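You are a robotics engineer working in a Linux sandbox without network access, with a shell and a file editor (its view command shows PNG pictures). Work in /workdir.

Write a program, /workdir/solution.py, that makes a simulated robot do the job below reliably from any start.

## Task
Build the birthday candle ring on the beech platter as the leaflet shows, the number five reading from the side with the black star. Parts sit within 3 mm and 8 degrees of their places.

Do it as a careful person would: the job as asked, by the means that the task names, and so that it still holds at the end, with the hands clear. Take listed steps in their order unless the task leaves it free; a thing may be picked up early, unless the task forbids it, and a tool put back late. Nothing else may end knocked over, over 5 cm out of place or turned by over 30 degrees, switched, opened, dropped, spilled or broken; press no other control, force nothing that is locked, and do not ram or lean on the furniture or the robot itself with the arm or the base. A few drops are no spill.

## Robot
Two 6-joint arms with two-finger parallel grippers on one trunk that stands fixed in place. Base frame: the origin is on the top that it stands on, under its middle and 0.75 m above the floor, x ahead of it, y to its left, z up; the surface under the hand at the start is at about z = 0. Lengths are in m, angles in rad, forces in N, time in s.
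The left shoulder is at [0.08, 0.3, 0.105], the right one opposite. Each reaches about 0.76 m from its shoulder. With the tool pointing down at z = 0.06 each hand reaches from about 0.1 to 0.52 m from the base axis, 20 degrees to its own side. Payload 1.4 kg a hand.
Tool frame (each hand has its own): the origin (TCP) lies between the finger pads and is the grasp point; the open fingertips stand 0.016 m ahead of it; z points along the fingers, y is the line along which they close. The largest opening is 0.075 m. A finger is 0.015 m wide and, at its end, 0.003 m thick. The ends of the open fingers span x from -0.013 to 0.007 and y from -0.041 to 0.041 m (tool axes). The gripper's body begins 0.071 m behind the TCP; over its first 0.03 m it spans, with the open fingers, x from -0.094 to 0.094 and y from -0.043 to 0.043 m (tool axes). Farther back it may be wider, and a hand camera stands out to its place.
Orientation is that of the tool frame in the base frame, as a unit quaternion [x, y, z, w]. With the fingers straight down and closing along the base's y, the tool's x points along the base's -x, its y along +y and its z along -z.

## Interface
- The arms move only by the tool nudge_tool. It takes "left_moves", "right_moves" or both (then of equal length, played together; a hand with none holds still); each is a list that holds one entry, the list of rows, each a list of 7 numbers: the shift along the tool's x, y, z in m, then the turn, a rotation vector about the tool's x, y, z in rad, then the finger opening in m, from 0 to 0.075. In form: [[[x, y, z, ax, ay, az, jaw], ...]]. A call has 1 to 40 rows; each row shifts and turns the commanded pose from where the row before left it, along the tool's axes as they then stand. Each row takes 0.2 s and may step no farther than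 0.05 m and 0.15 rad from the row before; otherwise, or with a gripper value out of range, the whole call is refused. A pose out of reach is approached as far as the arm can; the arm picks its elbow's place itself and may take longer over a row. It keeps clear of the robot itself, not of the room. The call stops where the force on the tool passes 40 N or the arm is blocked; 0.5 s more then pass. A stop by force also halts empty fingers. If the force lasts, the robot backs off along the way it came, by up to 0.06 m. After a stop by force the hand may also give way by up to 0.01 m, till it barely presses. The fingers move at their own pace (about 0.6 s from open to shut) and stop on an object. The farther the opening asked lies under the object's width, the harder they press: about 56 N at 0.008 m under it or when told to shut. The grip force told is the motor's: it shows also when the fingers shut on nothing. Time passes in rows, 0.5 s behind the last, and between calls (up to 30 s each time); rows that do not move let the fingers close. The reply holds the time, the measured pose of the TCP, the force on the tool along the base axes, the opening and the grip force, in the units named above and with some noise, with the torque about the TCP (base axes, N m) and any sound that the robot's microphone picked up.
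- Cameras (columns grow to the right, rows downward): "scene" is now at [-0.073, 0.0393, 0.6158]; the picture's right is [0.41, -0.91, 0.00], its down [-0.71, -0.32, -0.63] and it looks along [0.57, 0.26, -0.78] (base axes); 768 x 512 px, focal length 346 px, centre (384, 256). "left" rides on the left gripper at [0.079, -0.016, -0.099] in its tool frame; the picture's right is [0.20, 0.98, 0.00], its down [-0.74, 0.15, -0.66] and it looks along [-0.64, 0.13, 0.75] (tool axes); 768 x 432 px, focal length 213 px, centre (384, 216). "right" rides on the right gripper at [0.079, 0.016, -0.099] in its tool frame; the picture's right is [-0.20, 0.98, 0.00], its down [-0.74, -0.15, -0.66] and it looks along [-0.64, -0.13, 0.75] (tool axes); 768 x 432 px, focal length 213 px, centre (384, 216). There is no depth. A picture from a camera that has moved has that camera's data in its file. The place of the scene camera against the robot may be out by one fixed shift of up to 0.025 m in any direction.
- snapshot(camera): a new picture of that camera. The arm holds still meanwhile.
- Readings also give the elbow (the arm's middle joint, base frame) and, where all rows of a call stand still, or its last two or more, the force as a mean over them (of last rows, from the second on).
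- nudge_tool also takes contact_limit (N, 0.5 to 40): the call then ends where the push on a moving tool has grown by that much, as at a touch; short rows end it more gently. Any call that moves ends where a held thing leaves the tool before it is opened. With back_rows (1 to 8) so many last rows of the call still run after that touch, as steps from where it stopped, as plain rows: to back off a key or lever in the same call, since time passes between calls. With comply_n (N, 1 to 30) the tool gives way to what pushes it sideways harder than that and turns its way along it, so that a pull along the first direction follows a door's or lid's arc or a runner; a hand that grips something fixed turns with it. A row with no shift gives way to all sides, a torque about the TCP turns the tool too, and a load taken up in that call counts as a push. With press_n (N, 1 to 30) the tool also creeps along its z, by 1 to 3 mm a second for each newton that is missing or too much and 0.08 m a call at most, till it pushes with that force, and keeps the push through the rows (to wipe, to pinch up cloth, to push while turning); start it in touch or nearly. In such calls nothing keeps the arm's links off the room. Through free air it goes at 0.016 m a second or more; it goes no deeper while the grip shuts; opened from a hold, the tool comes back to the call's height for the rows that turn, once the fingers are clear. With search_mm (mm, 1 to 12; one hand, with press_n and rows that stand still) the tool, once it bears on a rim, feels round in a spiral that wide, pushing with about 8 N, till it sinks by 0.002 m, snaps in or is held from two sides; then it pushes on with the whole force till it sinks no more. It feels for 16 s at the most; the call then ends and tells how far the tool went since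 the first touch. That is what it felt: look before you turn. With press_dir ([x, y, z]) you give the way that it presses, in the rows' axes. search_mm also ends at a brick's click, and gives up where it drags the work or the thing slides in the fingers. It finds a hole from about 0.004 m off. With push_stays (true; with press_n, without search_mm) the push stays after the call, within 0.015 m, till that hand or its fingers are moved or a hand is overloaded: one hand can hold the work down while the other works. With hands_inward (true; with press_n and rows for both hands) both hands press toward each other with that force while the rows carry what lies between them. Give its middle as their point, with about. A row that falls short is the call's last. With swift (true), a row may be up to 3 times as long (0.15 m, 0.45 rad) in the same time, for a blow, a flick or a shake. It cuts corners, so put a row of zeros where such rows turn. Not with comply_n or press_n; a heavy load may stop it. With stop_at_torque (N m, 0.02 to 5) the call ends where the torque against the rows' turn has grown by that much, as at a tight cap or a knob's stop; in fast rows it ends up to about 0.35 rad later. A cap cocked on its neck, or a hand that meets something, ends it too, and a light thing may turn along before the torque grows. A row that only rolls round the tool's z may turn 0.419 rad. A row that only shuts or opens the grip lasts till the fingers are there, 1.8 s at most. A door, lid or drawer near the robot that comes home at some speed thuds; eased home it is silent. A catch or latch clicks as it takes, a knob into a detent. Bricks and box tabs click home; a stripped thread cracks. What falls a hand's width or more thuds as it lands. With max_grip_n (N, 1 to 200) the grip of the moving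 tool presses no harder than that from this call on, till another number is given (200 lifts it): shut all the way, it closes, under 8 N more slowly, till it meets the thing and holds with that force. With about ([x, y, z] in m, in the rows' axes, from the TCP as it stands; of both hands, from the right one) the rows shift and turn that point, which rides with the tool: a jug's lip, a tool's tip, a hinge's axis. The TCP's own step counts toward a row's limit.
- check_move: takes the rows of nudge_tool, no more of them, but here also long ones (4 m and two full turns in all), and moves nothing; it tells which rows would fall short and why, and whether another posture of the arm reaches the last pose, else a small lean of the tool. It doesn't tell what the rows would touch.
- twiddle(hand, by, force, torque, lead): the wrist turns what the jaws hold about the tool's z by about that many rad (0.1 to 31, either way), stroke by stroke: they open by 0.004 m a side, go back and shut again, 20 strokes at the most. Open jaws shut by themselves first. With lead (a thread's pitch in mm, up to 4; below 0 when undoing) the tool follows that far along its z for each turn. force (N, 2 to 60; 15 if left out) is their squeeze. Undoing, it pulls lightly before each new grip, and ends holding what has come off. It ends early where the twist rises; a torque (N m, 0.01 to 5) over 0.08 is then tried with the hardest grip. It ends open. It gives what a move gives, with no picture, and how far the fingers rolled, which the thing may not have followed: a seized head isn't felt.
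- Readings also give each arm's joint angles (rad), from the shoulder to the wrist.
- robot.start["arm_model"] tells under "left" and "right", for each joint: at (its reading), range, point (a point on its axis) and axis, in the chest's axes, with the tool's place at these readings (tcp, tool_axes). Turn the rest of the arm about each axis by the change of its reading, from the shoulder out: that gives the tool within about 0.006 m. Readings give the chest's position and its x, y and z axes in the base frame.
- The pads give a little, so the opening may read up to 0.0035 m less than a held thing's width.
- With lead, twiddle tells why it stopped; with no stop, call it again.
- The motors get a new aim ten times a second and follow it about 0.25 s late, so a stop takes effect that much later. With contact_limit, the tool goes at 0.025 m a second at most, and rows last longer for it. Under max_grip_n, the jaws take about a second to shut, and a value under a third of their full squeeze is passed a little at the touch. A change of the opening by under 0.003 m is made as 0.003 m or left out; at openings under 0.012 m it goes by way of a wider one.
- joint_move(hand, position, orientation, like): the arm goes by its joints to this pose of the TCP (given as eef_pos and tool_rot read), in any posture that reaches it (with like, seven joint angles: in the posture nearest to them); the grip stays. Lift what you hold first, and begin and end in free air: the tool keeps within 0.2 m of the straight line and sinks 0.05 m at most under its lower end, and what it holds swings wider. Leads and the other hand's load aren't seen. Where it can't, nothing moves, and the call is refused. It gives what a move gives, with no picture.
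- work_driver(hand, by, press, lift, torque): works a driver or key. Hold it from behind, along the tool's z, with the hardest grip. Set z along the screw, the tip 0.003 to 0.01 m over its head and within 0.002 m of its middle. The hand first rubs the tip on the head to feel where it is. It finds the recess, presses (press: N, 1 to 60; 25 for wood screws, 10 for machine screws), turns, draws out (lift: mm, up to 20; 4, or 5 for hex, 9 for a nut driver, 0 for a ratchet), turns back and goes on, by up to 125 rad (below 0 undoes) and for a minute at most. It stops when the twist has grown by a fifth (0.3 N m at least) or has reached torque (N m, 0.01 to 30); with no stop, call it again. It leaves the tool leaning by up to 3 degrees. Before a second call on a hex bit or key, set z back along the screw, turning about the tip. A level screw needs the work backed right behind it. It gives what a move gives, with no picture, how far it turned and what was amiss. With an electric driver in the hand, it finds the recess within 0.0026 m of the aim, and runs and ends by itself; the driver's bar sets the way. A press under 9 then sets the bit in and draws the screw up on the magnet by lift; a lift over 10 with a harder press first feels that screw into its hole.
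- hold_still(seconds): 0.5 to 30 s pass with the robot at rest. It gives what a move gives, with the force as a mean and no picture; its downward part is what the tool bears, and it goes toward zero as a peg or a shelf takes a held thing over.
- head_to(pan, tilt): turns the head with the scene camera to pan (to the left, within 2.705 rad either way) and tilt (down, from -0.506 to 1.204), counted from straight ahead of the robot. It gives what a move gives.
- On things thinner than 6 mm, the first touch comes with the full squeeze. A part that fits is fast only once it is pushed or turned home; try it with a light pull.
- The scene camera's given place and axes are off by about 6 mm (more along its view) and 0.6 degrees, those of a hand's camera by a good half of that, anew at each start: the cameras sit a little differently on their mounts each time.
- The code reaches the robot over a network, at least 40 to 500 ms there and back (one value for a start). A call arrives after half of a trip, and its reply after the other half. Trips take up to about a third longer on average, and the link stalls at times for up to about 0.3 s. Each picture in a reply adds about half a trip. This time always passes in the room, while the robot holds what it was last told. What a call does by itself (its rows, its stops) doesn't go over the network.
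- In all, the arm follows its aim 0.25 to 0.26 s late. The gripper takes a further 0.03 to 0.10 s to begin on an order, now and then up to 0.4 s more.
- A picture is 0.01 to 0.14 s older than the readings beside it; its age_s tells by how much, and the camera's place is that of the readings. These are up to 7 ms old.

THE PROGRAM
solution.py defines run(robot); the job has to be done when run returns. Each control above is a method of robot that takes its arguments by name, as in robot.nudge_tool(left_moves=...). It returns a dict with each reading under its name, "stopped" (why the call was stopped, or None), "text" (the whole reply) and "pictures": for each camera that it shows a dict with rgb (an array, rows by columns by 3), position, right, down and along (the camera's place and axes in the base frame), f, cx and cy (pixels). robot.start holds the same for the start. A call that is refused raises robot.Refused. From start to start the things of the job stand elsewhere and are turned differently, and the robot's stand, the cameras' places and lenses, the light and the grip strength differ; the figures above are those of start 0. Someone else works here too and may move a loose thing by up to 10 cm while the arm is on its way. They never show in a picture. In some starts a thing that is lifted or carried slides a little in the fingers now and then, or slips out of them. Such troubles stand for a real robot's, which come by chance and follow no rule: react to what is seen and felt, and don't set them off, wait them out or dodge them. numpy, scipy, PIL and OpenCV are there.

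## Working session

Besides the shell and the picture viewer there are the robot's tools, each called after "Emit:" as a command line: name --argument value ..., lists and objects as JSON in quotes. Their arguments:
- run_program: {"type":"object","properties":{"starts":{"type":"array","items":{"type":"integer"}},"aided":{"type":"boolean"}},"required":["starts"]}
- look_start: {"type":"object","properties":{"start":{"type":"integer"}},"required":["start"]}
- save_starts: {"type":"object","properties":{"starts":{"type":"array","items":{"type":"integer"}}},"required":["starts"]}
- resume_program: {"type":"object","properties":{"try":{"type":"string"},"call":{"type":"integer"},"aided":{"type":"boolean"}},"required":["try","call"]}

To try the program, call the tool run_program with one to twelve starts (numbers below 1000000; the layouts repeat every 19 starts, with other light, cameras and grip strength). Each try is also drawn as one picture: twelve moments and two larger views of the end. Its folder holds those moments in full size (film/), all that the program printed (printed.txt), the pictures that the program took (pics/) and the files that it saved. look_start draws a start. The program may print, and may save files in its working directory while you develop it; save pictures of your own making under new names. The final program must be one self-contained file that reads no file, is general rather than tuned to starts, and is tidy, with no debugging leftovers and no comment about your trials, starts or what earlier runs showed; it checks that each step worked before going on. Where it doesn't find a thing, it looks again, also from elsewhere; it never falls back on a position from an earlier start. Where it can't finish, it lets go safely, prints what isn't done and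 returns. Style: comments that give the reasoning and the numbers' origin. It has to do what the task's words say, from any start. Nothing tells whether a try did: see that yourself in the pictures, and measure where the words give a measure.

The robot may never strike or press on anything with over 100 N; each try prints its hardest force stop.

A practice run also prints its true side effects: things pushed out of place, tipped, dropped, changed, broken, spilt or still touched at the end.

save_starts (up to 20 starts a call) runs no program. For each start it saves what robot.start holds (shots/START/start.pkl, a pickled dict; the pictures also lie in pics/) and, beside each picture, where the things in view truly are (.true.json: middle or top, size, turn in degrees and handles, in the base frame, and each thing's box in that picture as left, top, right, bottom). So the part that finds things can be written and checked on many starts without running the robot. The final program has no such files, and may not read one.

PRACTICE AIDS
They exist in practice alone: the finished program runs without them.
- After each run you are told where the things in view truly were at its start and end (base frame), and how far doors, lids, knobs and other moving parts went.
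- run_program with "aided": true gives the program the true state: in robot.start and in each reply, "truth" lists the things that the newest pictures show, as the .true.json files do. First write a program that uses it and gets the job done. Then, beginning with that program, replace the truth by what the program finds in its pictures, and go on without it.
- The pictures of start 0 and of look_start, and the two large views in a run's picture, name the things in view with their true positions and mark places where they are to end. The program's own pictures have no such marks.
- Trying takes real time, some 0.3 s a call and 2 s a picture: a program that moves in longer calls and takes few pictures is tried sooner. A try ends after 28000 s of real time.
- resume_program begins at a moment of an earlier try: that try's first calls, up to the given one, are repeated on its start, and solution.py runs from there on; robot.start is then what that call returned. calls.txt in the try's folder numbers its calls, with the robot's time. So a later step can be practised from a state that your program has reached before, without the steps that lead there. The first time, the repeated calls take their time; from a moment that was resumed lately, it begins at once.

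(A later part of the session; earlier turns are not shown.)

```bash
cd /workdir; cat src/10_kin.py src/20_shapes.py src/30_models.py
```

```text
import cv2
import numpy as np
from scipy.spatial import ConvexHull
from scipy.spatial.transform import Rotation

MM = 1e-3
DEG = np.pi / 180
UP = np.array([0.0, 0.0, 1.0])
HANDS = ("left", "right")


# ======================================================================================
# Poses: 4x4 matrices, alone or in stacks
# ======================================================================================

def pose(position=(0, 0, 0), rotation=np.eye(3)):
    position, rotation = np.asarray(position, float), np.asarray(rotation, float)
    T = np.zeros(np.broadcast_shapes(position.shape[:-1], rotation.shape[:-2]) + (4, 4))
    T[..., :3, :3], T[..., :3, 3], T[..., 3, 3] = rotation, position, 1
    return T


def turn(axis, angle):
    """Rotation matrices about coordinate axis 0, 1 or 2."""
    angle = np.asarray(angle, float)
    i, j = (axis + 1) % 3, (axis + 2) % 3
    R = np.zeros(angle.shape + (3, 3))
    R[..., axis, axis] = 1
    R[..., i, i] = R[..., j, j] = np.cos(angle)
    R[..., j, i] = np.sin(angle)
    R[..., i, j] = -np.sin(angle)
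    return R


def level(x=0.0, y=0.0, z=0.0, yaw=0.0):
    return pose((x, y, z), turn(2, yaw))


def inv(T):
    Rt = np.swapaxes(T[..., :3, :3], -1, -2)
    return pose(-(Rt @ T[..., :3, 3:])[..., 0], Rt)


def apply(T, points):
    return points @ np.swapaxes(T[..., :3, :3], -1, -2) + (T[:3, 3] if T.ndim == 2 else T[..., None, :3, 3])


def rotvec(R):
    return Rotation.from_matrix(R).as_rotvec()


def tilt_of(T):
    """The angle between a pose's z axis and the vertical."""
    return np.arccos(np.clip(T[..., 2, 2], -1, 1))


def nudged(T, step):
    """T shifted by step[:3] and turned about its own origin by step[3:], in the outer frame's axes."""
    return pose(T[:3, 3] + step[:3], Rotation.from_rotvec(step[3:]).as_matrix() @ T[:3, :3])


def step_to(A, B):
    """The step for which nudged(A, step) is B."""
    return np.r_[B[:3, 3] - A[:3, 3], rotvec(B[:3, :3] @ A[:3, :3].T)]


def shifted(T, shift):
    return pose(T[..., :3, 3] + shift, T[..., :3, :3])


def yaw_of(T):
    return np.arctan2(T[..., 1, 0], T[..., 0, 0])


def wrap(angle):
    return (angle + np.pi) % (2 * np.pi) - np.pi


def unit(v):
    return v / np.maximum(np.linalg.norm(v, axis=-1, keepdims=True), 1e-12)


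def size(v):
    return np.linalg.norm(v, axis=-1)


# ======================================================================================
# The arm's kinematics. All figures are read off robot.start["arm_model"]. The six joints
# are counted so that both arms share one set of formulas: swing, shoulder, elbow, wrist
# pitch, wrist lean (0 = in the arm's plane) and roll.
# ======================================================================================

ARM_BASE = {"left": np.array([0.06, 0.3, 0.105]), "right": np.array([0.06, -0.3, 0.105])}
SHOULDER_OUT, UPPER_ARM, FOREARM, FOREARM_BEND, WRIST = 0.02, 0.264, 0.25224, -0.2402, 0.074
TOOL_FROM_WRIST = np.array([0.044, 0.0, 0.1663])
FINGERS_DOWN = np.diag([-1.0, 1.0, -1.0])
JOINT_MIN = np.array([-2.58, -1.535, 0.035, -1.535, -1.535, -2.059])
JOINT_MAX = np.array([2.58, 2.059, 3.054, 1.535, 1.535, 2.059])


def tool_axes(yaw, pitch=0.0, lean=0.0):
    """Fingers down with the camera looking along yaw; pitch tips the fingers that way, lean to the side."""
    return turn(2, yaw) @ turn(1, -np.asarray(pitch)) @ turn(0, lean) @ FINGERS_DOWN


def arm_frames(hand, q):
    """Frames of the six links, each with its origin on its joint's axis, then the tool's frame."""
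    q = np.moveaxis(np.asarray(q), -1, 0)
    swing = pose(ARM_BASE[hand], turn(2, q[0]))
    upper = swing @ pose((SHOULDER_OUT, 0, 0), turn(1, q[1]))
    fore = upper @ pose((0, 0, UPPER_ARM), turn(1, q[2] + FOREARM_BEND))
    pitch = fore @ pose((0, 0, FOREARM), turn(1, q[3] - FOREARM_BEND - np.pi))
    lean = pitch @ pose((0, 0, -WRIST), turn(0, q[4]))
    roll = lean @ pose((0, 0, 0), turn(2, q[5]))
    return swing, upper, fore, pitch, lean, roll, roll @ pose(FINGERS_DOWN @ TOOL_FROM_WRIST, FINGERS_DOWN)


def tool_pose(hand, q):
    return arm_frames(hand, q)[-1]


def joint_room(q):
    """How far (rad) joint angles stay inside their limits; < 0: out of reach. A nearly straight elbow
    can't follow small moves, so it has to stay bent by 0.25 rad."""
    return np.minimum(np.minimum(q - JOINT_MIN, JOINT_MAX - q).min(-1), q[..., 2] + FOREARM_BEND - 0.25)


def joints_for(hand, T):
    """Elbow-up joint angles for tool poses; with a straight elbow where they are too far away."""
    R = T[..., :3, :3] @ FINGERS_DOWN
    centre = T[..., :3, 3] - T[..., :3, :3] @ TOOL_FROM_WRIST - ARM_BASE[hand]
    swing = np.arctan2(centre[..., 1], centre[..., 0])
    R = turn(2, -swing) @ R
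    lean = -np.arcsin(np.clip(R[..., 1, 2], -1, 1))
    pitch = np.arctan2(R[..., 0, 2], R[..., 2, 2])
    roll = np.arctan2(R[..., 1, 0], R[..., 1, 1])
    out = np.hypot(centre[..., 0], centre[..., 1]) - SHOULDER_OUT + WRIST * np.sin(pitch)
    high = centre[..., 2] + WRIST * np.cos(pitch)
    cos_bend = (out ** 2 + high ** 2 - UPPER_ARM ** 2 - FOREARM ** 2) / (2 * UPPER_ARM * FOREARM)
    bend = np.arccos(np.clip(cos_bend, -1, 1))
    shoulder = np.arctan2(out, high) - np.arctan2(FOREARM * np.sin(bend), UPPER_ARM + FOREARM * np.cos(bend))
    elbow = bend - FOREARM_BEND
    return np.stack([swing, shoulder, elbow, pitch + np.pi - shoulder - elbow, lean, roll], -1)


def read_pose(reply, hand):
    return pose(reply[hand + "_eef_pos"], Rotation.from_quat(reply[hand + "_tool_rot"]).as_matrix())


def rows_along(poses, jaws):
    """The rows of nudge_tool that lead from each pose to the next."""
    rows = []
    for A, B, jaw in zip(poses, poses[1:], np.broadcast_to(jaws, len(poses) - 1)):
        D = inv(A) @ B
        rows.append([float(v) for v in (*D[:3, 3], *rotvec(D[:3, :3]), jaw)])
    return rows


def straight(A, B, max_shift=0.03, max_turn=0.12):
    """Poses on the straight way from A to B, both included."""
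    step = step_to(A, B)
    count = int(max(1, np.ceil(size(step[:3]) / max_shift), np.ceil(size(step[3:]) / max_turn)))
    return [nudged(A, step * k / count) for k in range(count + 1)]


# ======================================================================================
# Shapes. Every solid is a union of prisms (flat outlines pulled along their z). One
# distance map per outline serves for hiding edges, for silhouettes and for clearances.
# ======================================================================================

def circle(radius, x=0.0, y=0.0, start=0.0, end=360.0):
    count = int(max(40, 1.2 * radius) * abs(end - start) / 360) + 1
    a = np.radians(np.linspace(start, end, count, endpoint=abs(end - start) < 360))
    return np.c_[x + radius * np.cos(a), y + radius * np.sin(a)]


def box(x0, x1, y0, y1):
    return np.array([[x0, y0], [x1, y0], [x1, y1], [x0, y1]], float)


def along_loop(loop, spacing):
    """Evenly spaced points round a closed outline, and the number of the side that each lies on."""
    sides = np.roll(loop, -1, 0) - loop
    ends = np.cumsum(size(sides))
    run = np.arange(spacing / 2, ends[-1], spacing)
    k = np.searchsorted(ends, run)
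    return loop[k] + sides[k] + unit(sides[k]) * (run - ends[k])[:, None], k


class Prism:
    """Outline, holes and heights are given in mm. Edges are left out ("sharp": of top, sides
    and bottom) where the real thing is chamfered or where nothing can be seen of them."""

    MARGIN = 0.02

    def __init__(self, outline, z0, z1, paint="wood", holes=(), frame=np.eye(4), sharp="top sides bottom"):
        self.loops = [self._wound(np.array(outline) * MM, 1)] + [self._wound(np.array(h) * MM, -1) for h in holes]
        self.low = np.r_[self.loops[0].min(0), z0 * MM]
        self.high = np.r_[self.loops[0].max(0), z1 * MM]
        self.paint, self.frame, self.to_local, self.sharp = paint, frame, inv(frame), sharp
        self.box = np.sort(apply(frame, np.array([self.low, self.high])), 0)
        self.cell = 0.25 * MM if (self.high - self.low).max() < 0.25 else 0.5 * MM
        self.corner = self.low[:2] - self.MARGIN
        inside = np.zeros(np.ceil((self.high[:2] + self.MARGIN - self.corner) / self.cell).astype(int)[::-1], np.uint8)
        cv2.fillPoly(inside, [np.round((p - self.corner) / self.cell * 16).astype(np.int32) for p in self.loops], 1, shift=4)
        away, deep = (cv2.distanceTransform(m, cv2.DIST_L2, 5) for m in (1 - inside, inside))
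        self.map = (away - deep + inside) * np.float32(self.cell)

    @staticmethod
    def _wound(loop, sense):
        following = np.roll(loop, -1, 0)
        area = (loop[:, 0] * following[:, 1] - loop[:, 1] * following[:, 0]).sum()
        return loop if area * sense > 0 else loop[::-1]

    def outline_distance(self, p):
        cells = (p[..., :2] - self.corner) / self.cell
        clipped = np.clip(cells, 0, np.array(self.map.shape[::-1]) - 1)
        index = (clipped + 0.5).astype(int)
        return self.map[index[..., 1], index[..., 0]] + np.abs(cells - clipped).max(-1) * self.cell

    def distance(self, points):
        p = apply(self.to_local, points)
        a, b = self.outline_distance(p), np.maximum(self.low[2] - p[..., 2], p[..., 2] - self.high[2])
        return np.where((a > 0) & (b > 0), np.hypot(a, b), np.maximum(a, b))

    def blocks(self, eye, points, skin):
        """Which of the lines from the eye to the points run deeper than skin through the prism."""
        eye, ways = apply(self.to_local, eye), apply(self.to_local, points)
        ways -= eye
        ways[np.abs(ways) < 1e-9] = 1e-9
        t0, t1 = (self.low + skin - eye) / ways, (self.high - skin - eye) / ways
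        enter, leave = np.maximum(np.minimum(t0, t1).max(1), 0), np.minimum(np.maximum(t0, t1).min(1), 1)
        hit = (enter < leave) & (self.high[2] - self.low[2] > 2 * skin)
        if hit.any():
            t = enter[hit, None] + (leave - enter)[hit, None] * np.linspace(0, 1, 14)
            hit[hit] = self.outline_distance(eye + t[..., None] * ways[hit, None]).min(1) < -skin
        return hit

    def skin(self, spacing):
        """Points all over the surface."""
        rims = [along_loop(loop, spacing)[0] for loop in self.loops] + [self.loops[0][::len(self.loops[0]) // 16 + 1]]
        grid = np.mgrid[self.low[0]:self.high[0]:spacing, self.low[1]:self.high[1]:spacing].reshape(2, -1).T
        heights = np.linspace(self.low[2], self.high[2], int((self.high[2] - self.low[2]) / spacing) + 2)
        layers = [(np.vstack(rims), heights), (grid[self.outline_distance(grid) < 0], heights[[0, -1]])]
        return apply(self.frame, np.vstack([np.c_[flat, np.full(len(flat), z)] for flat, zs in layers for z in zs]))

    def edges(self, spacing):
        """Rows of: point, direction, the normals of the two faces that meet there, 1 if they meet at a corner."""
        rows = []

        def add(points, direction, first, second, corner):
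            columns = np.broadcast_arrays(points, direction, first, second)
            rows.append(np.c_[np.hstack(columns), np.full(len(points), corner)])

        z0, z1 = self.low[2], self.high[2]
        for loop in self.loops:
            along = unit(np.c_[np.roll(loop, -1, 0) - loop, np.zeros(len(loop))])
            outward = np.cross(along, UP)
            flat, k = along_loop(loop, spacing)
            points = np.c_[flat, np.zeros(len(k))]
            if "top" in self.sharp:
                add(points + z1 * UP, along[k], UP, outward[k], 1)
            if "bottom" in self.sharp:
                add(points + z0 * UP, along[k], -UP, outward[k], 1)
            heights = np.arange(z0 + spacing / 2, z1, spacing)[:, None]
            for k, bend in enumerate(np.cross(np.roll(along, 1, 0), along)[:, 2]):
                if "sides" in self.sharp and bend > 0 and len(heights):
                    add(np.r_[loop[k], 0] + heights * UP, UP, outward[k - 1], outward[k], bend > 0.65)
        rows = np.vstack(rows) if rows else np.zeros((0, 13))
        rows[:, :12] = (rows[:, :12].reshape(-1, 3) @ self.frame[:3, :3].T).reshape(-1, 12)
        rows[:, :3] += self.frame[:3, 3]
        return rows


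class Cone(Prism):
    """A candle's tip. Its edges are the cone's; as a solid it counts as a thin core."""

    def __init__(self, radius, z0, z1, paint):
        super().__init__(circle(radius / 4), z0, z1, paint)
        self.foot = np.insert(circle(radius), 2, z0, axis=1) * MM

    def edges(self, spacing):
        ways = self.high * UP - self.foot
        normals = unit(np.cross(ways, np.roll(ways, -1, 0)))
        return np.vstack([np.c_[self.foot + t * ways, unit(ways), np.roll(normals, 1, 0), normals, 0 * ways[:, 0]]
                          for t in np.linspace(0.1, 0.65, 6)])


class Shape:
    def __init__(self, prisms, spacing=1 * MM):
        self.prisms = prisms
        rows = []
        for prism in prisms:
            edges = prism.edges(spacing)
            probe = edges[:, :3] + 0.3 * MM * (edges[:, 6:9] + edges[:, 9:12])
            for other in prisms:  # an edge inside a neighbour, or flush with it, doesn't show
                if other is not prism:
                    keep = other.distance(probe) > 0.38 * MM
                    edges, probe = edges[keep], probe[keep]
            rows.append(edges)
        rows = np.vstack(rows)
        self.points, self.directions, self.first, self.second = (rows[:, k:k + 3] for k in (0, 3, 6, 9))
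        self.corner = rows[:, 12] > 0
        self.low, self.high = np.min([p.box[0] for p in prisms], 0), np.max([p.box[1] for p in prisms], 0)
        self.middle, self.radius = (self.low + self.high) / 2, size(self.high - self.low) / 2

    def distance(self, points, far=1.0):
        """Distances from the surface (negative inside); those over `far` are not worked out."""
        distances = np.full(len(points), far)
        for prism in self.prisms:
            near = ((points > prism.box[0] - far) & (points < prism.box[1] + far)).all(1)
            distances[near] = np.minimum(distances[near], prism.distance(points[near]))
        return distances

    def blocks(self, eye, points, skin=0.35 * MM):
        ways = unit(points - eye)
        near = np.flatnonzero(size(np.cross(self.middle - eye, ways)) < self.radius + abs(skin))
        hidden = np.zeros(len(points), bool)
        for prism in self.prisms:
            if len(near):
                hit = prism.blocks(eye, points[near], skin)
                hidden[near[hit]] = True
                near = near[~hit]
        return hidden


class Hull:
    """A convex solid through the given corners (mm)."""

    def __init__(self, corners):
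        self.planes = np.unique(ConvexHull(np.array(corners) * MM).equations.round(6), axis=0)

    def blocks(self, eye, points, margin):
        outside = self.planes[:, :3] @ eye + self.planes[:, 3] - margin
        rates = (points - eye) @ self.planes[:, :3].T
        crossing = -outside / np.where(np.abs(rates) < 1e-9, 1e-9, rates)
        enter, leave = np.where(rates < 0, crossing, 0).max(1), np.where(rates >= 0, crossing, 1).min(1)
        return enter < np.minimum(leave, 1)


class Body:
    """A shape that stands somewhere."""

    def __init__(self, shape, T):
        self.shape, self.pose = shape, T

    @property
    def middle(self):
        return apply(self.pose, self.shape.middle)

    def distance(self, points, far=1.0):
        return self.shape.distance(apply(inv(self.pose), points), far)

    def blocks(self, eye, points):
        to_local = inv(self.pose)
        return self.shape.blocks(apply(to_local, eye), apply(to_local, points))


# ======================================================================================
# The kit and its parts. Sizes (mm) were measured by fitting these models to hand-camera
# pictures from many sides. The program works in the kit's frame: origin on the table
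# under the platter's middle, x away from the black star, y to the left, z up.
# ======================================================================================

BOARD_TOP, PLATTER_TOP, SLOT_TOP, PEG_TOP, QUARTER_THICK = 11.0, 27.5, 41.0, 33.9, 17.7
RING_RADIUS = 83.1      # pegs below and holes above share this circle, 45 degrees apart
QUARTER_OUT = 76.0      # a quarter's own origin lies this far from its arc's centre, under its centroid
STEM = 10.5             # cups and figures stand on round stems of this length


def on_ring(degrees, radius=RING_RADIUS):
    return radius * np.cos(degrees * DEG), radius * np.sin(degrees * DEG)


def slot_frame(x, y, z0, z1):
    return Prism(box(-11.5, 11.5, -21.5, 21.5) + (x, y), z0, z1, holes=[box(-5.1, 5.1, -15.2, 15.2) + (x, y)],
                 sharp="top sides")


def rack(outline, top, holes, radius):
    return Prism(outline, BOARD_TOP, top, holes=[circle(radius, *hole) for hole in holes], sharp="top sides")


CUP_RACK, CANDLE_RACK = [(-110, 102 + 54 * k) for k in range(5)], [(-66, -140 - 44 * k) for k in range(5)]
FIGURE_RACK, FIVE_RACK = [(-132, -170 - 73 * k) for k in range(3)], [(-132, -95)]
STAR = np.array([on_ring(36 * k, 5.2 if k % 2 else 12.5) for k in range(10)]) + (-41.3, 0)
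KIT = Body(Shape([
    Prism(box(-159.8, 139.3, -339.6, 339.6), 0, BOARD_TOP),
    Prism(circle(110), BOARD_TOP, PLATTER_TOP, sharp="top"),
    Prism(STAR, PLATTER_TOP - 0.2, PLATTER_TOP + 0.2, sharp="top"),
    slot_frame(0, 0, PLATTER_TOP, SLOT_TOP),
    slot_frame(*FIVE_RACK[0], BOARD_TOP, 24),
    rack(box(-124.8, -95.3, 85.1, 334.7), 21.3, CUP_RACK, 8.1),
    rack(box(-78.8, -53.4, -331, -125.4), 26.8, CANDLE_RACK, 7.2),
    rack(box(-146.8, -117.4, -332.6, -153.5), 21, FIGURE_RACK, 8.1),
    *[Prism(circle(7.9, *on_ring(22.5 + 45 * k)), PLATTER_TOP, PEG_TOP, sharp="top") for k in range(8)],
], spacing=1.5 * MM), np.eye(4))

# Flat figures are drawn as seen from the front (the star's side): u to the right, v up.
UPRIGHT = pose(rotation=[[0, 0, -1], [-1, 0, 0], [0, 1, 0]])
ACROSS_FACES, ACROSS_SIDES = turn(2, 90 * DEG), np.eye(3)   # frames whose y is the fingers' closing line
ON_BACK, ON_FRONT, ON_HEAD = turn(1, 90 * DEG), turn(1, -90 * DEG), turn(1, 180 * DEG)


def mirrored(half):
    half = np.array(half, float)
    return np.r_[half, (half * (-1, 1))[half[:, 0] > 0][::-1]]


def flat(outline, thickness, paint="wood"):
    return Prism(outline, -thickness / 2, thickness / 2, paint, frame=UPRIGHT)


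class Kind:
    """One kind of part. Its own z points up when it is in place, with the origin in its foot.
    rests: how it can stand or lie on a flat top, the upright way first.
    grips: where the pads may take it: (point in mm, frame whose y they close along, width in mm, cost).
    rack: the holes (mm) that are meant to hold it on the board.
    turns: in how many steps of a full turn about z it looks the same (24 stands for round)."""

    def __init__(self, name, paint, prisms, rests, grips, turns, rack=()):
        self.name, self.paint, self.shape, self.grips, self.turns = name, paint, Shape(prisms), grips, turns
        self.spins = pose(rotation=turn(2, np.arange(turns) * 2 * np.pi / turns))
        self.skin = np.vstack([prism.skin(3 * MM) for prism in prisms])
        points = np.random.default_rng(0).uniform(self.shape.low, self.shape.high, (4000, 3))
        depth = np.min([prism.distance(points) for prism in prisms if prism.paint == paint], 0)
        self.core = points[depth < -1.5 * MM][:80]   # well inside the painted volume
        self.rests = [self.resting(R) for R in rests]
        self.leanings = [self.resting(turn(1, a * DEG)) for a in range(15, 180 if turns > 1 else 360, 15)]
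        self.seats = [level(x * MM, y * MM, BOARD_TOP * MM) for x, y in rack]

    def alike(self, T, like):
        """Of the poses in which the part looks as it does at T, the one that is nearest to `like`."""
        R = T[:3, :3].T @ like[:3, :3]
        angle, step = np.arctan2(R[1, 0] - R[0, 1], R[0, 0] + R[1, 1]), 2 * np.pi / self.turns
        return T @ level(yaw=angle if self.turns > 2 else step * round(angle / step))

    def resting(self, R):
        """The pose with this attitude that has the middle over the origin and the lowest point at z = 0."""
        return pose((*-(R @ self.shape.middle)[:2], -(self.skin @ R[2]).min()), R)


def quarter(paint):
    arcs = np.r_[circle(100, -QUARTER_OUT, 0, -44.4, 44.4), circle(66.1, -QUARTER_OUT, 0, 44.4, -44.4)]
    holes = [circle(7.9, *np.subtract(on_ring(a), (QUARTER_OUT, 0))) for a in (-22.5, 22.5)]
    grips = [((*np.subtract(on_ring(a, 83), (QUARTER_OUT, 0)), 10), turn(2, (90 + a) * DEG), 34, abs(a) / 20)
             for a in (0, -12, 12)]
    return Kind(paint + " quarter", paint, [Prism(arcs, 0, QUARTER_THICK, paint, holes)], [np.eye(3)], grips, 1)


def figure(name, paint, outline, thickness, widest):
    prisms = [flat(outline, thickness, paint), Prism(circle(11), STEM, 14), Prism(circle(7.1), 0, STEM)]
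    grips = [((0, 0, 27), ACROSS_FACES, thickness, 0), ((0, 0, 36), ACROSS_FACES, thickness, 0.3),
             ((0, 0, widest[0]), ACROSS_SIDES, widest[1], 3)]
    return Kind(name, paint, prisms, [np.eye(3), turn(1, 97 * DEG)], grips, 2, FIGURE_RACK)   # the collar props it


PETALS = np.array([(13.1 + 6.6 * abs(np.cos(3 * a))) * np.array([np.sin(a), np.cos(a)]) + (0, 30.5)
                   for a in np.arange(-160, 161, 5) * DEG])
DIGIT = np.r_[[(-14.6, 44.5), (-14.6, 77.9), (15.8, 77.9), (15.8, 68.4), (-5.4, 68.4)],
              circle(18.8, -0.9, 37.2, 103, -154), circle(9.1, -0.9, 37.2, -154, 125)]

RED, YELLOW, BLUE, GREEN = QUARTERS = [quarter(paint) for paint in ("red", "yellow", "blue", "green")]
HEART = figure("heart", "pink", mirrored([(2, 14), (11.2, 23.8), (17, 29.5), (19.5, 34.8), (20.1, 37.5), (18.7, 42.1),
                                          (14.9, 45.7), (11.1, 46.9), (6.8, 46.7), (3.2, 44.4), (0, 39.8)]), 12, (37, 40))
TREE = figure("tree", "teal", mirrored([(18.5, 14.7), (6.7, 27.5), (13.5, 27.5), (3.9, 39.5), (8.5, 39.5), (0, 52.2)]),
              11.7, (16, 37))
FLOWER = figure("flower", "orange", np.r_[PETALS, [(5, 14), (-5, 14)]], 11.5, (40, 35))
FIVE = Kind("five", "purple",
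            [flat(DIGIT, 11.7, "purple"), flat(box(-19, 19, 13.7, 19.9), 13.7), flat(box(-14.5, 14.5, 0, 13.7), 9)],
            [np.eye(3), ON_BACK, ON_FRONT],
            [((0, 0, 48), ACROSS_FACES, 11.7, 0), ((0, 0, 54), ACROSS_FACES, 11.7, 0.3),
             ((0, -0.6, 73), ACROSS_SIDES, 30.4, 3), ((0, 0, 18), ACROSS_SIDES, 38, 3.5)], 1, FIVE_RACK)
CUP = Kind("cup", "brass", [Prism(circle(12), STEM, 26.2, "brass", [circle(6.5)]), Prism(circle(7.1), 0, STEM, "brass")],
           [np.eye(3), ON_BACK, ON_HEAD], [((0, 0, 19.5), ACROSS_SIDES, 24, 0)], 24, CUP_RACK)
CANDLE = Kind("candle", "wax", [Prism(circle(6.1), 0, 64.5, "wax", sharp="sides bottom"), Cone(6.1, 64.5, 72.5, "wax")],
              [np.eye(3), ON_BACK], [((0, 0, 38), ACROSS_SIDES, 12, 0), ((0, 0, 54), ACROSS_SIDES, 12, 0.4)], 24,
              CANDLE_RACK)


class Part(Body):
    def __init__(self, kind, T):
        super().__init__(kind.shape, T)
        self.kind, self.place = kind, None   # place: the Place that it has been put in


class Place:
    """Where the leaflet puts a part: at `seat` on the part in the place `on`, or on the platter.
    depth: how far the part sinks from the first touch of the rims until it is home."""

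    def __init__(self, name, kind, seat, depth, on=None):
        self.name, self.kind, self.seat, self.depth, self.on, self.part = name, kind, seat, depth * MM, on, None

    @property
    def pose(self):
        if self.on is None:
            return self.seat
        return pose(apply(self.on.part.pose, self.seat[:3, 3]))   # figures stand parallel to the five

    @property
    def is_open(self):
        return self.part is None and (self.on is None or self.on.part is not None)

    def takes(self, T):
        """Whether a part at T is in this place: within two thirds of the 3 mm and 8 degrees allowed."""
        miss = step_to(T, self.kind.alike(self.pose, T))
        return size(miss[:3]) < 2 * MM and size(miss[3:]) < 5.3 * DEG


BORE = 12.0   # how deep a candle goes into its cup


def leaflet_steps():
    """The places in the order of the leaflet's steps 2 to 7; step 1 is the bare platter. Angles count
    to the left from the side opposite the star."""
    ring = {a: Place(kind.name, kind, level(*np.multiply(on_ring(a, QUARTER_OUT), MM), PLATTER_TOP * MM, a * DEG),
                     PEG_TOP - PLATTER_TOP) for kind, a in ((RED, 45), (YELLOW, -45), (BLUE, 135), (GREEN, -135))}

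    def hole(kind, a):
        middle = min(ring, key=lambda b: abs(a - b))
        x, y = on_ring(a - middle)
        return Place(f"{kind.name} at {a} degrees", kind, pose(np.array([x - QUARTER_OUT, y, QUARTER_THICK - STEM]) * MM),
                     STEM, ring[middle])

    five = Place("five", FIVE, level(z=PLATTER_TOP * MM), SLOT_TOP - PLATTER_TOP)
    cups = [hole(CUP, a) for a in (22.5, -22.5, 67.5, -67.5, -157.5)]
    figures = [hole(FLOWER, 157.5), hole(TREE, -112.5), hole(HEART, 112.5)]
    candles = [Place("candle in the " + cup.name, CANDLE, level(z=CUP.shape.high[2] - BORE * MM), BORE, cup) for cup in cups]
    return [*ring.values(), five, *cups, *figures, *candles]


# ======================================================================================
# The hand and the arm as solids, measured from the cameras' pictures of each other.
# ======================================================================================

OPEN = 0.075
MOUNT = {"left": pose(np.array([79.06, -16.47, -100.0]) * MM, Rotation.from_rotvec([-0.5997, -0.4871, 1.3038]).as_matrix()),
         "right": pose(np.array([79.12, 16.33, -98.6]) * MM, Rotation.from_rotvec([-0.5142, -0.6323, 1.6894]).as_matrix())}

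# A finger is a wedge with a flat front. Sections across it (tool axes, mm): z, x of its back, thickness.
FINGER_FRONT = 6.7
FINGER = np.array([(15.9, -4.7, 2.55), (0, -18.5, 5.3), (-11, -28.5, 7.3), (-38, -53.3, 18.6), (-45, -70, 24),
                   (-52, -90, 28), (-72, -97, 28)])
FINGER_HULLS = [Hull([(x, w, z) for z, back, thick in FINGER[k:k + 2] for x in (FINGER_FRONT, back) for w in (0, thick)])
                for k in range(len(FINGER) - 1)]
PALM_HULL = Hull([(x, y, z) for x in (-97, 13) for y in (-47, 47) for z in (-57, -190)])


def finger_balls():
    """Rows of x, y, z, radius on the finger at +y, less than a candle's width apart. The radius is the
    room that the finger needs: 2 mm at the tip, more higher up, where a lean of the hand tells more."""
    balls = []
    for z in (15.9, 11, 5, -2, -10, -19, -28, -38, -46, -54, -66):
        back, thick = (np.interp(-z, -FINGER[:, 0], FINGER[:, k]) for k in (1, 2))
        balls += [(x, w, z, 2 + 0.06 * (15.9 - z)) for w in np.linspace(0, thick, 2 + (thick > 15))
                  for x in np.linspace(back, FINGER_FRONT, int((FINGER_FRONT - back) / (9 - z / 5)) + 2)]
    return np.array(balls) * MM


FINGER_BALLS = finger_balls()
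PALM_BALLS = np.array([(x, y, -80, 28) for x in (-77, -44, -11) for y in (-26, 0, 26)]          # rails
                      + [(-44, 0, z, 38) for z in (-115, -145, -175)]                           # motors
                      + [(x, 0, -114, 18) for x in (10, 35, 60)]) * MM                          # camera stalk


def ball_row(start, end, radius):
    centres = np.linspace(start, end, int(size(np.subtract(end, start)) / 35) + 2)
    return np.c_[centres, np.full(len(centres), radius)] * MM


# Balls in the frames of arm_frames: column, upper arm, forearm and wrist.
LINK_BALLS = [ball_row((0, 0, -85), (0, 0, -50), 38),
              np.r_[ball_row((0, 0, 0), (0, 0, 25), 44), ball_row((0, 0, 70), (0, 0, 220), 32)],
              np.r_[ball_row((0, 0, 0), (-60, 0, 10), 48), ball_row((-47, 0, 60), (-9, 0, 215), 35)],
              np.r_[ball_row((0, 0, 0), (0, 0, -25), 42), ball_row((55, 0, -74), (0, 0, -74), 42)]]
POLE = Shape([Prism(circle(65, -10, 0), 0, 700)], spacing=0.02)   # the head's, in the base frame


def hand_balls(hand, jaw):
    """Rows of x, y, z, radius in the tool's frame."""
    finger = FINGER_BALLS + (0, jaw / 2, 0, 0)
    camera = np.r_[MOUNT[hand][:3, 3] + (0.01, 0, -0.011), 0.025]
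    return np.vstack([finger, finger * (1, -1, 1, 1), PALM_BALLS, camera])


def moved_balls(T, balls):
    centres = apply(T, balls[:, :3])
    return np.concatenate([centres, np.broadcast_to(balls[:, 3:], centres.shape[:-1] + (1,))], -1)


def pair_clearance(a, b):
    """The least gap between two sets of balls; the first may be a stack of sets."""
    squares = (a[..., :3] ** 2).sum(-1)[..., None] + (b[..., :3] ** 2).sum(-1)[..., None, :]
    squares = squares - 2 * a[..., :3] @ np.swapaxes(b[..., :3], -1, -2)
    return (np.sqrt(np.maximum(squares, 0)) - a[..., 3:] - b[..., None, :, 3]).min((-1, -2))
```

```bash
cd /workdir; cat src/40_vision.py src/45_finding.py
```

```text
# ======================================================================================
# Pictures. Poses are measured by sliding a model's edges onto the picture's edges. That
# is good to a fraction of a pixel, and a pixel is 0.6 mm at the fingertips.
# ======================================================================================

def camera_of(picture):
    u, _, v = np.linalg.svd(np.array([picture["right"], picture["down"], picture["along"]]).T)
    return pose(picture["position"], u @ v)


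class View:
    """A picture, its camera's pose and what the robot hides in it: the arms' balls and, for a
    hand's camera, that hand (mount: the camera in the tool's frame, gap: between its fingers)."""

    def __init__(self, picture, camera, balls=np.zeros((0, 4)), mount=None, gap=OPEN):
        self.rgb, self.f, self.centre = picture["rgb"], picture["f"], np.array([picture["cx"], picture["cy"]]) - 0.5
        self.camera, self.balls, self.mount, self.gap = camera, balls, mount, gap
        smooth = cv2.GaussianBlur(self.rgb.astype(np.float32), (0, 0), 0.6)
        grey = smooth.mean(2, keepdims=True)
        self.image = grey + np.float32(1.8) * (smooth - grey)   # colour counts for more than shading
        # The lens's blur, from how much steeper the strongest edges are than after a blur of 2 pixels;
        # 1 is the usual lens, for which they are 2.8 times as steep.
        steep, soft = (np.hypot(*np.gradient(g)) for g in (grey[..., 0], cv2.GaussianBlur(grey, (0, 0), 1.9)))
        ratio = np.median((cv2.dilate(steep, np.ones((3, 3))) / (soft + 1e-3))[soft >= np.percentile(soft, 98)])
        self.blur = float(np.sqrt((2.8 ** 2 - 1) / (np.clip(ratio, 1.8, 3.2) ** 2 - 1)))

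    @property
    def eye(self):
        return self.camera[:3, 3]

    def project(self, points):
        local = (points - self.eye) @ self.camera[:3, :3]
        return self.centre + self.f * local[..., :2] / np.maximum(local[..., 2:], 1e-4)

    def rays(self, pixels):
        flat = (pixels - self.centre) / self.f
        return np.concatenate([flat, np.ones_like(flat[..., :1])], -1) @ self.camera[:3, :3].T

    def inside(self, pixels):
        return ((pixels > 3) & (pixels < np.array(self.rgb.shape[1::-1]) - 4)).all(-1)

    def shows(self, points, bodies=()):
        """Which points are in the picture, and hidden neither by the robot nor by one of the bodies."""
        shown = self.inside(self.project(points))
        ways, centres = points[shown] - self.eye, self.balls[:, :3] - self.eye
        along = np.clip(unit(ways) @ centres.T, 0, size(ways)[:, None])
        nearest = (centres ** 2).sum(1) - 2 * along * (unit(ways) @ centres.T) + along ** 2
        shown[shown] = (nearest > self.balls[:, 3] ** 2).all(1)
        if self.mount is not None:
            eye, local = self.mount[:3, 3], apply(self.mount @ inv(self.camera), points[shown])
            hidden = PALM_HULL.blocks(eye, local, 0)
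            for side in (1, -1):
                flip, out = np.array([1, side, 1]), np.array([0, self.gap / 2, 0])
                for hull in FINGER_HULLS:
                    hidden |= hull.blocks(eye * flip - out, local * flip - out, 1.2 * MM)
            shown[shown] = ~hidden
        for body in bodies:
            if shown.any():
                shown[shown] = ~body.blocks(self.eye, points[shown])
        return shown

    def edges_of(self, body, others, spacing=2):
        """Points, `spacing` pixels apart, and directions of the body's edges that can be seen."""
        shape = body.shape
        towards = apply(inv(body.pose), self.eye) - shape.points
        first, second = (towards * shape.first).sum(1) > 0, (towards * shape.second).sum(1) > 0
        k = np.flatnonzero((first != second) | (first & second & shape.corner))
        points = apply(body.pose, shape.points[k])
        cells = (np.clip(self.project(points), -9, 999) // spacing).astype(int)
        _, single = np.unique(cells @ (1, 1024), return_index=True)
        single = single[self.shows(points[single], [body, *(b for b in others if b is not body)])]
        return points[single], shape.directions[k[single]] @ body.pose[:3, :3].T

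    def sample(self, image, pixels):
        columns, rows = np.moveaxis(pixels.astype(np.float32), -1, 0)
        return cv2.remap(image, columns, rows, cv2.INTER_LINEAR, borderMode=cv2.BORDER_REPLICATE)

    def match(self, points, directions, reach):
        """For each model edge: how many pixels aside the picture's likeliest edge lies (within about
        `reach`), how clear it is (0 to 1), and the pixels that the model's edge moves for each metre."""
        pixels = self.project(points)
        along = unit(self.project(points + 1e-4 * directions) - pixels)
        across = along[:, ::-1] * (1, -1)
        steps = np.arange(-np.ceil(2 * reach) - 1, np.ceil(2 * reach) + 1.1, 0.5)
        lines = pixels[:, None] + steps[:, None] * across[:, None]
        profile = sum(self.sample(self.image, lines + k * along[:, None]) for k in (-1, 0, 1)) / 3
        slope = size(profile[:, 2:] - profile[:, :-2])
        peaks = (slope[:, 1:-1] >= slope[:, :-2]) & (slope[:, 1:-1] > slope[:, 2:])
        merit = peaks * np.sqrt(slope[:, 1:-1]) * np.exp(-0.5 * (steps[2:-2] / reach) ** 2)
        row, k = np.arange(len(points)), merit.argmax(1) + 1
        before, top, after = slope[row, k - 1], slope[row, k], slope[row, k + 1]
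        offsets = steps[k + 1] + np.clip(0.25 * (before - after) / np.minimum(before - 2 * top + after, -1e-6), -0.3, 0.3)
        # Grain and noise give slopes of up to 4 % of the brightness a pixel, clear edges 19 % and more.
        clear = np.clip((self.blur * top / (profile[row, k + 1].mean(1) + 25) - 0.04) / 0.15, 0, 1) * peaks.any(1)
        local = (points - self.eye) @ self.camera[:3, :3]
        rates = np.c_[across, -(across * local[:, :2]).sum(1) / local[:, 2]] * self.f / local[:, 2:]
        return offsets, clear, rates @ self.camera[:3, :3].T


class Fit:
    """Moves a rigid set of edges from `start` until they lie on the pictures' edges.
    sights: (view, points, directions), as the edges stand at `start`.
    guess, trust: the pose expected and its inverse covariance (for steps as in `nudged`).
    reaches: the search widths in pixels, one for each round.
    Gives pose, support (the share of the edges that found a clear match), count and information."""

    def __init__(self, sights, start, guess, trust, reaches):
        sights = [sight for sight in sights if len(sight[1])]
        self.pose, self.support, self.information = start, 0.0, np.zeros((6, 6))
        self.count = sum(len(points) for _, points, _ in sights)
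        for reach in reaches if sights else ():
            moved, rows = self.pose @ inv(start), []
            for view, points, directions in sights:
                points = apply(moved, points)
                offsets, clear, rates = view.match(points, directions @ moved[:3, :3].T, reach)
                rows.append(np.c_[rates, np.cross(points - self.pose[:3, 3], rates), offsets, clear])
            rows = np.vstack(rows)
            J, offsets, clear = rows[:, :6], rows[:, 6], rows[:, 7]
            pull, weights = trust @ step_to(self.pose, guess), clear
            for _ in range(5):   # matches that disagree with the rest lose their weight
                self.information = (J.T * weights) @ J * (2 / reach) ** 2
                step = np.linalg.solve(self.information + trust, J.T @ (weights * offsets) * (2 / reach) ** 2 + pull)
                misses = offsets - J @ step
                weights = clear / (1 + (misses / (0.4 * reach)) ** 2) ** 2
            self.pose = nudged(self.pose, step)
            self.support = np.mean(clear * np.exp(-0.5 * (misses / 0.6) ** 2))


def trust_of(shift, turning):
    """Inverse covariance from standard deviations: mm along and degrees about the three axes."""
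    return np.diag(np.r_[np.broadcast_to(shift, 3) * MM, np.broadcast_to(turning, 3) * DEG] ** -2.0)


COARSE, FINE = (10, 8, 6, 4, 3), (2.5, 2, 1.5, 1.5)


def landmarks():
    """Two sets of pairs of points: inside and outside the board's rim; beside and on the star and the slot."""
    loop = KIT.shape.prisms[0].loops[0]
    rim, side = along_loop(loop, 0.025)
    inward = unit(np.roll(loop, -1, 0) - loop)[side, ::-1] * (-1, 1)
    across = [(np.c_[rim + d * inward, np.full(len(rim), BOARD_TOP * MM)], np.c_[rim - d * inward, np.zeros(len(rim))])
              for d in (2 * MM, 7 * MM, 18 * MM)]
    dark = np.repeat([(*STAR.mean(0), PLATTER_TOP), (0, 0, SLOT_TOP)], 6, axis=0)
    beside = dark + np.array([(*on_ring(a, 20), 0) for a in range(0, 720, 60)])
    return np.concatenate(across, 1), np.array([beside, dark]) * MM


def likely_cameras(view, covariance, rng):
    """Poses, best first, under which the board's rim parts yellowish wood from grey and star and slot fall
    on black. That works from 40 pixels off, where the edges alone would lock onto the wrong neighbours."""
    rgb = np.log(cv2.GaussianBlur(view.rgb.astype(np.float32), (0, 0), 1.5) + 20)
    cues = [rgb[..., 1] - rgb[..., 2], rgb.mean(2) / 2]
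    steps, root = np.zeros((1, 6)), np.linalg.cholesky(covariance)
    for spread in (1.5, 0.7, 0.5, 0.3, 0.2, 0.1):   # each round scatters about the best of the round before
        steps = steps[rng.integers(0, min(len(steps), 40), 800)] + spread * rng.normal(size=(800, 6))
        moves = steps @ root.T
        cameras = pose(view.eye + moves[:, :3], Rotation.from_rotvec(moves[:, 3:]).as_matrix() @ view.camera[:3, :3])
        merit = -0.25 * (steps ** 2).sum(1)
        for cue, pairs in zip(cues, landmarks()):
            local = np.array([apply(inv(cameras), points) for points in pairs])
            pixels = view.centre + view.f * local[..., :2] / np.maximum(local[..., 2:], 1e-4)
            contrast = np.clip(view.sample(cue, pixels[0]) - view.sample(cue, pixels[1]), -0.3, 0.3)
            merit += (contrast * view.inside(pixels).all(0)).sum(1)
        order = np.argsort(-merit)
        steps = steps[order]
    return cameras[order]


def locate_camera(view, bodies, covariance, good_enough, held=None):
    """Corrects the view's camera by the edges of the bodies that aren't held; covariance is that of its present
    pose. Starts afresh from other likely poses until the support is good enough. Returns the best Fit."""
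    guess, trust, rng = view.camera, np.linalg.inv(covariance), np.random.default_rng(0)
    standing = [body for body in bodies if body is not held]

    def fitted(camera, reaches, spacing):
        view.camera = camera
        edges = [np.vstack(column) for column in zip(*(view.edges_of(body, bodies, spacing) for body in standing))]
        # Fit moves the edges, so the camera's prior and result are turned round.
        fit = Fit([(view, *edges)], camera, camera @ inv(guess) @ camera, trust, reaches)
        fit.pose, view.camera = camera @ inv(fit.pose) @ camera, guess
        return fit

    best = fitted(guess, COARSE[2:] + FINE[1:3], 5)
    for _ in range(3):
        if best.support < good_enough:
            fits = [fitted(start, COARSE[2:] + FINE[1:3], 5) for start in likely_cameras(view, covariance, rng)[:40:10]]
            best = max(best, *fits, key=lambda fit: fit.support)
    best = fitted(best.pose, FINE, 3)
    view.camera = best.pose
    return best


def finger_edges(mount, gap):
    """Points and directions, in the tool's frame, of the fingers' outlines as their camera sees them."""
    points, directions = [], []
    for side in (1, -1):
        lines = [[(FINGER_FRONT, thick, z) for z, _, thick in FINGER[[0, 2, 3]]]]
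        if gap / 2 - side * mount[1, 3] > 0.006:   # the camera looks onto this finger's pad
            lines.append([(FINGER_FRONT, 0, 15.9), (-4.7, 0, 15.9), (-18.5, 0, 0), (-36.8, 1.35, -20), (-53.3, 2.5, -38)])
        for line in lines:
            line = (np.array(line) * MM + (0, gap / 2, 0)) * (1, side, 1)
            for a, b in zip(line, line[1:]):
                points.append(a + np.linspace(0.12, 0.88, 8)[:, None] * (b - a))
                directions.append(np.tile(unit(b - a), (8, 1)))
    return np.vstack(points), np.vstack(directions)


# ======================================================================================
# Finding parts. Several pictures vote on where in space each paint is; the poses that fill
# those places best are then fitted by their edges, and the edges decide.
# ======================================================================================

# Colours are taken as log(red/green) and log(green/blue), which light and shade leave alone. A camera's
# cast is taken out by the board, which lies at BOARD_COLOUR from grey. Paints: hue and its spread
# (degrees) and distance from grey, as measured in the hand cameras' pictures.
BOARD_COLOUR = np.array([0.17, 0.32])
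PAINTS = {"red": (-4, 7, 1.2), "orange": (41, 5, 0.95), "brass": (71, 5, 0.86), "wax": (71.5, 3, 0.37),
          "yellow": (81, 4, 1.25), "green": (148, 9, 0.88), "teal": (177, 9, 0.85), "blue": (214, 9, 0.82),
          "purple": (297, 9, 0.78), "pink": (328, 8, 1.02)}
BOARD_POINTS = np.mgrid[-0.15:0.135:0.01, -0.33:0.335:0.01, 0.011:0.012].reshape(3, -1).T


class Colours:
    """How much each pixel of a located view looks like each paint, from 0 to 1."""

    def __init__(self, view, bodies, cast):
        logs = np.log(cv2.GaussianBlur(view.rgb.astype(np.float32), (0, 0), 0.7) + 8)
        chroma = logs[..., :2] - logs[..., 1:]
        board = view.project(BOARD_POINTS[view.shows(BOARD_POINTS, bodies)])
        self.cast = np.median(view.sample(chroma, board[None])[0], 0) - BOARD_COLOUR if len(board) > 150 else cast
        self.strength, self.hue = cv2.cartToPolar(*(chroma[..., k] - np.float32(self.cast[k]) for k in (0, 1)))

    def __getitem__(self, paint):
        hue, spread, strength = PAINTS[paint]
        off = (wrap(self.hue - hue * DEG) / (spread * DEG)) ** 2 + ((self.strength / strength - 1) / 0.22) ** 2
        return np.minimum(1.5 * np.exp(-0.5 * off), 1)


def sharpness(view, points):
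    """1 where a pixel covers 1.2 mm or less, falling off with the pixel's area."""
    return np.minimum(1.2 * MM * view.f / size(points - view.eye), 1) ** 2


def presence(part, view, bodies):
    """How much of the part is in sight (weighed by sharpness), and how much of that shows its paint."""
    points = apply(part.pose, part.kind.core)
    points = points[view.shows(points, [body for body in bodies if body is not part])]
    if not len(points):
        return 0.0, 0.0
    paint = view.sample(view.colours[part.kind.paint], view.project(points)[None]).mean()
    return len(points) / len(part.kind.core) * sharpness(view, part.middle), paint


def fit_part(part, views, bodies, trust, reaches, guess=None):
    sights = [(view, *view.edges_of(part, bodies)) for view in views]
    centre = pose(part.shape.middle)   # turning about the middle keeps shift and turn apart
    fit = Fit(sights, part.pose @ centre, (part.pose if guess is None else guess) @ centre, trust, reaches)
    fit.pose, fit.askew = fit.pose @ inv(centre), False
    return fit


def height_map(points, bodies, margin):
    """The height of the top that lies under each point, at least `margin` inside that top's outline."""
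    heights = np.zeros(len(points))
    for body in bodies:
        for prism in body.shape.prisms:
            inside = prism.outline_distance(apply(inv(body.pose), points)) < -margin
            heights = np.maximum(heights, inside * (body.pose[2, 3] + prism.box[1, 2]))
    return heights


def floors_among(bodies):
    return [KIT] + [body for body in bodies if isinstance(body, Part) and body.kind in QUARTERS and body.place]


LYING_FLAT = trust_of((2, 2, 0.2), (0.2, 0.2, 4))
SEATED = trust_of((0.7, 0.7, 0.2), (0.7, 0.7, 4))   # a part has some play in its hole


def drop(kind, T, bodies):
    """How far a part would sink straight down; a stem finds its hole from some millimetres off."""
    for seat in kind.seats:
        if tilt_of(T) < 10 * DEG and size((T - seat)[:2, 3]) < 4 * MM:
            return T[2, 3] - seat[2, 3]
    skin = apply(T, kind.skin)
    return (skin[:, 2] - height_map(skin, floors_among(bodies), 2 * MM)).min()


def at_rest(part, bodies):
    """The pose nearest to the part's in which it rests flat on whatever is under it."""
    kind = part.kind
    T, rest = max(((T, rest) for T in part.pose @ kind.spins for rest in kind.rests), key=lambda p: p[0][2, :3] @ p[1][2, :3])
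    R = T[:3, :3] @ rest[:3, :3].T
    T = level(*part.middle[:2], 0, np.arctan2(R[1, 0] - R[0, 1], R[0, 0] + R[1, 1])) @ rest
    return shifted(T, -drop(kind, T, bodies) * UP)


def refit(part, views, bodies, reaches):
    """Fits a loose part near its present pose. It is taken to rest flat, unless it fits clearly better
    askew and then touches the ground."""
    others = [body for body in bodies if body is not part]
    part.pose = fit_part(part, views, bodies, trust_of((5, 5, 2), (3, 3, 10)), reaches).pose
    askew = fit_part(part, views, bodies, trust_of((3, 3, 2), (4, 4, 5)), FINE)
    fit = askew
    for _ in range(2):   # the first round may shift it over a hole or an edge
        fit = fit_part(Part(part.kind, at_rest(Part(part.kind, fit.pose), bodies)), views, others, LYING_FLAT, FINE[1:])
    if askew.support > fit.support + 0.07 and abs(tilt_of(askew.pose) - tilt_of(fit.pose)) > 2.5 * DEG \
            and abs(drop(part.kind, askew.pose, bodies)) < 4 * MM:
        fit = askew
    part.pose, fit.askew = part.kind.alike(fit.pose, part.pose), fit is askew
    return fit


def is_free(kind, poses, bodies):
    """Which of the poses don't run into another part."""
    points = apply(poses, kind.core[::4])
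    free = np.ones(len(poses), bool)
    for body in bodies:
        if isinstance(body, Part):
            near = size(points[:, 0] - body.middle) < body.shape.radius + 2 * kind.shape.radius
            inside = body.distance(points[near].reshape(-1, 3), 0.005).reshape(-1, points.shape[1]) < 0
            free[near] &= inside.mean(1) < 0.12
    return free


class Votes:
    """The share of the pictures that show each paint at each voxel over and around the board."""

    STEP, CORNER = 0.005, np.array([-0.32, -0.43, 0.0025])
    VOXELS = (np.stack(np.mgrid[:106, :172, :20], -1) * STEP + CORNER).astype(np.float32)

    def __init__(self, paints):
        self.views, self.seen = [], np.zeros(self.VOXELS.shape[:3], np.float32)
        self.sums = {paint: self.seen.copy() for paint in paints}

    def add(self, view):
        height, width = view.rgb.shape[:2]
        rays = view.rays(np.stack(np.meshgrid(np.arange(2, width, 4), np.arange(2, height, 4)), -1).reshape(-1, 2))
        ground = view.eye + rays * (view.eye[2] - 0.03) / np.maximum(-rays[:, 2:], 0.05)
        free = cv2.resize(view.shows(ground).reshape(height // 4, -1).astype(np.float32), (width, height))
        voxels = self.VOXELS.reshape(len(self.VOXELS), -1, 3)
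        pixels = view.project(voxels).astype(np.float32)
        weights = (view.sample(free, pixels) * sharpness(view, voxels)).reshape(self.seen.shape)
        self.seen += weights
        for paint, total in self.sums.items():
            total += weights * view.sample(view.colours[paint], pixels).reshape(self.seen.shape)
        self.views.append(view)

    def share(self, paint, points):
        index = np.clip(((points - self.CORNER) / self.STEP + 0.5).astype(int), 0, np.array(self.seen.shape) - 1)
        index = tuple(np.moveaxis(index, -1, 0))
        return self.sums[paint][index] / (self.seen[index] + 0.05)

    def guesses(self, kind, rests, spots):
        """Poses at the spots, in every turn of the rests, with the share of their volume that has the kind's paint."""
        poses = []
        for rest in rests:
            yaws = np.arange(0, 360 / (kind.turns if abs(rest[2, 2]) > 0.99 else 1), 15) * DEG
            turned = (pose(spots[:, None], turn(2, yaws)) @ rest).reshape(-1, 4, 4)
            poses.append(turned[self.share(kind.paint, apply(turned, kind.core[::8])).mean(1) > 0.25])
        poses = np.concatenate(poses)
        return poses[np.argsort(-self.share(kind.paint, apply(poses, kind.core)).mean(1))]

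    def find(self, kind, count, bodies, seats):
        """Up to `count` parts of the kind that aren't among the bodies yet. The seats are tried first,
        as wax and brass stand out little from wood."""
        found = []
        for seat in seats:
            part, others = Part(kind, seat), bodies + found
            fit = fit_part(part, self.best_views(part, others), others, SEATED, (3,) + FINE)
            found += self.accepted(kind, [fit], others, 0.35 if kind.turns > 2 else 0.55)
        marked = (self.sums[kind.paint] > 0.5 * (self.seen + 0.05)).any(2).astype(np.uint8)
        spots = self.VOXELS[cv2.dilate(marked, np.ones((3, 3), np.uint8)) > 0, 0] * (1, 1, 0)
        spots = np.unique(np.vstack([spots + height_map(spots, floors_among(bodies), margin)[:, None] * UP
                                     for margin in (-0.004, 0.004)]), axis=0)
        poses = self.guesses(kind, kind.rests, spots) if len(found) < count else []
        for _ in range(count + 6):
            if len(found) < count and len(poses):
                poses = poses[is_free(kind, poses, bodies + found)]
            if len(found) >= count or not len(poses):
                break
            middles = apply(poses, kind.shape.middle[None])[:, 0]
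            here = size(middles - middles[0]) < 0.8 * kind.shape.radius
            fits = self.fits(kind, poses[here], bodies + found)
            if kind not in QUARTERS and 0.25 < max(fit.support for fit in fits) < 0.6:   # it may lean on something
                near = spots[size((spots - middles[0])[:, :2]) < kind.shape.radius]
                fits += self.fits(kind, self.guesses(kind, kind.leanings, near), bodies + found)
            found += self.accepted(kind, fits, bodies + found, 0.45)
            poses = poses[~here]
        return found[:count]

    def best_views(self, part, bodies):
        return sorted(self.views, key=lambda view: -presence(part, view, bodies)[0])[:4]

    def fits(self, kind, poses, bodies):
        """Edge fits from the first poses of several attitudes."""
        fits, views = [], len(poses) and self.best_views(Part(kind, poses[0]), bodies)
        while len(poses) and len(fits) < 10 and not (fits and fits[-1].support > 0.75 and kind is not CUP):
            fits.append(refit(Part(kind, poses[0]), views, bodies, (6, 5, 4, 3, 2.5)))
            alike = np.einsum("nij,sij->ns", poses[:, :3, :3], (poses[0] @ kind.spins)[:, :3, :3]).max(1)
            poses = poses[alike < 1 + 2 * np.cos((10 if len(fits) < 3 else 35) * DEG)]
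        return fits

    def accepted(self, kind, fits, bodies, least_support):
        """The part of the best fit, in a list, if edges and paint both bear it out."""
        fit = max(fits, key=lambda fit: (fit.support - 0.08 * fit.askew) * fit.count ** 0.3)
        part = Part(kind, fit.pose)
        sight, paint = np.array([presence(part, view, bodies) for view in self.best_views(part, bodies)]).T
        part.fit, part.paint = fit, sight @ paint / max(sight.sum(), 1e-6)
        painted = sight @ paint / (sight.sum() + 0.1)   # wax takes on its neighbours' colours, so edges may make up for it
        sure = fit.support > least_support + 0.08 * fit.askew and painted > (0.35 if fit.support < 0.68 else 0.1)
        return [part] if sure and is_free(kind, part.pose[None], bodies)[0] else []


# The leaflet leans back by 30 degrees. Its origin is the middle of its foot; u runs to the right, v up the sheet (mm).
LEANING = pose(rotation=turn(1, 30 * DEG))
LEAFLET = Shape([Prism(box(-210, 210, 0, 308), -60, 0, frame=UPRIGHT)], spacing=0.02)
PICTURES = [(u, v) for u in (-135, 0, 135) for v in (50, 135, 223)]


def find_leaflet(views):
    """The leaflet behind the board, by its nine coloured pictures on white paper; None if they don't match."""
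    rings = [np.vstack([circle(1)[::4] * radius + middle for middle in PICTURES]) for radius in (28, 41)]
    points = [apply(LEANING @ UPRIGHT, np.insert(ring, 2, 0, axis=1) * MM) for ring in rings]
    cues = [cv2.GaussianBlur(np.minimum(view.colours.strength, 0.3), (0, 0), 1) / 0.3 for view in views]
    best = level(0.2, -0.05)
    for step, counts in ((8 * MM, (8, 18, 5)), (1.5 * MM, (6, 5, 6))):
        grid = np.stack(np.meshgrid(*(np.arange(-n, n + 1) for n in counts)), -1).reshape(-1, 3) * step
        poses, middles, total, seen = best @ pose(grid * (1, 1, 0), turn(2, grid[:, 2] / 0.16)), apply(best, points[0]), 0, 1
        for view, cue in zip(views, cues):
            weights = view.shows(middles) * sharpness(view, middles)
            inner, outer = (view.sample(cue, view.project(apply(poses, ring))) for ring in points)
            total, seen = total + (inner - outer) @ weights, seen + weights.sum()
        best = poses[total.argmax()]
    return Body(LEAFLET, best @ LEANING) if total.max() > 0.33 * seen else None
```

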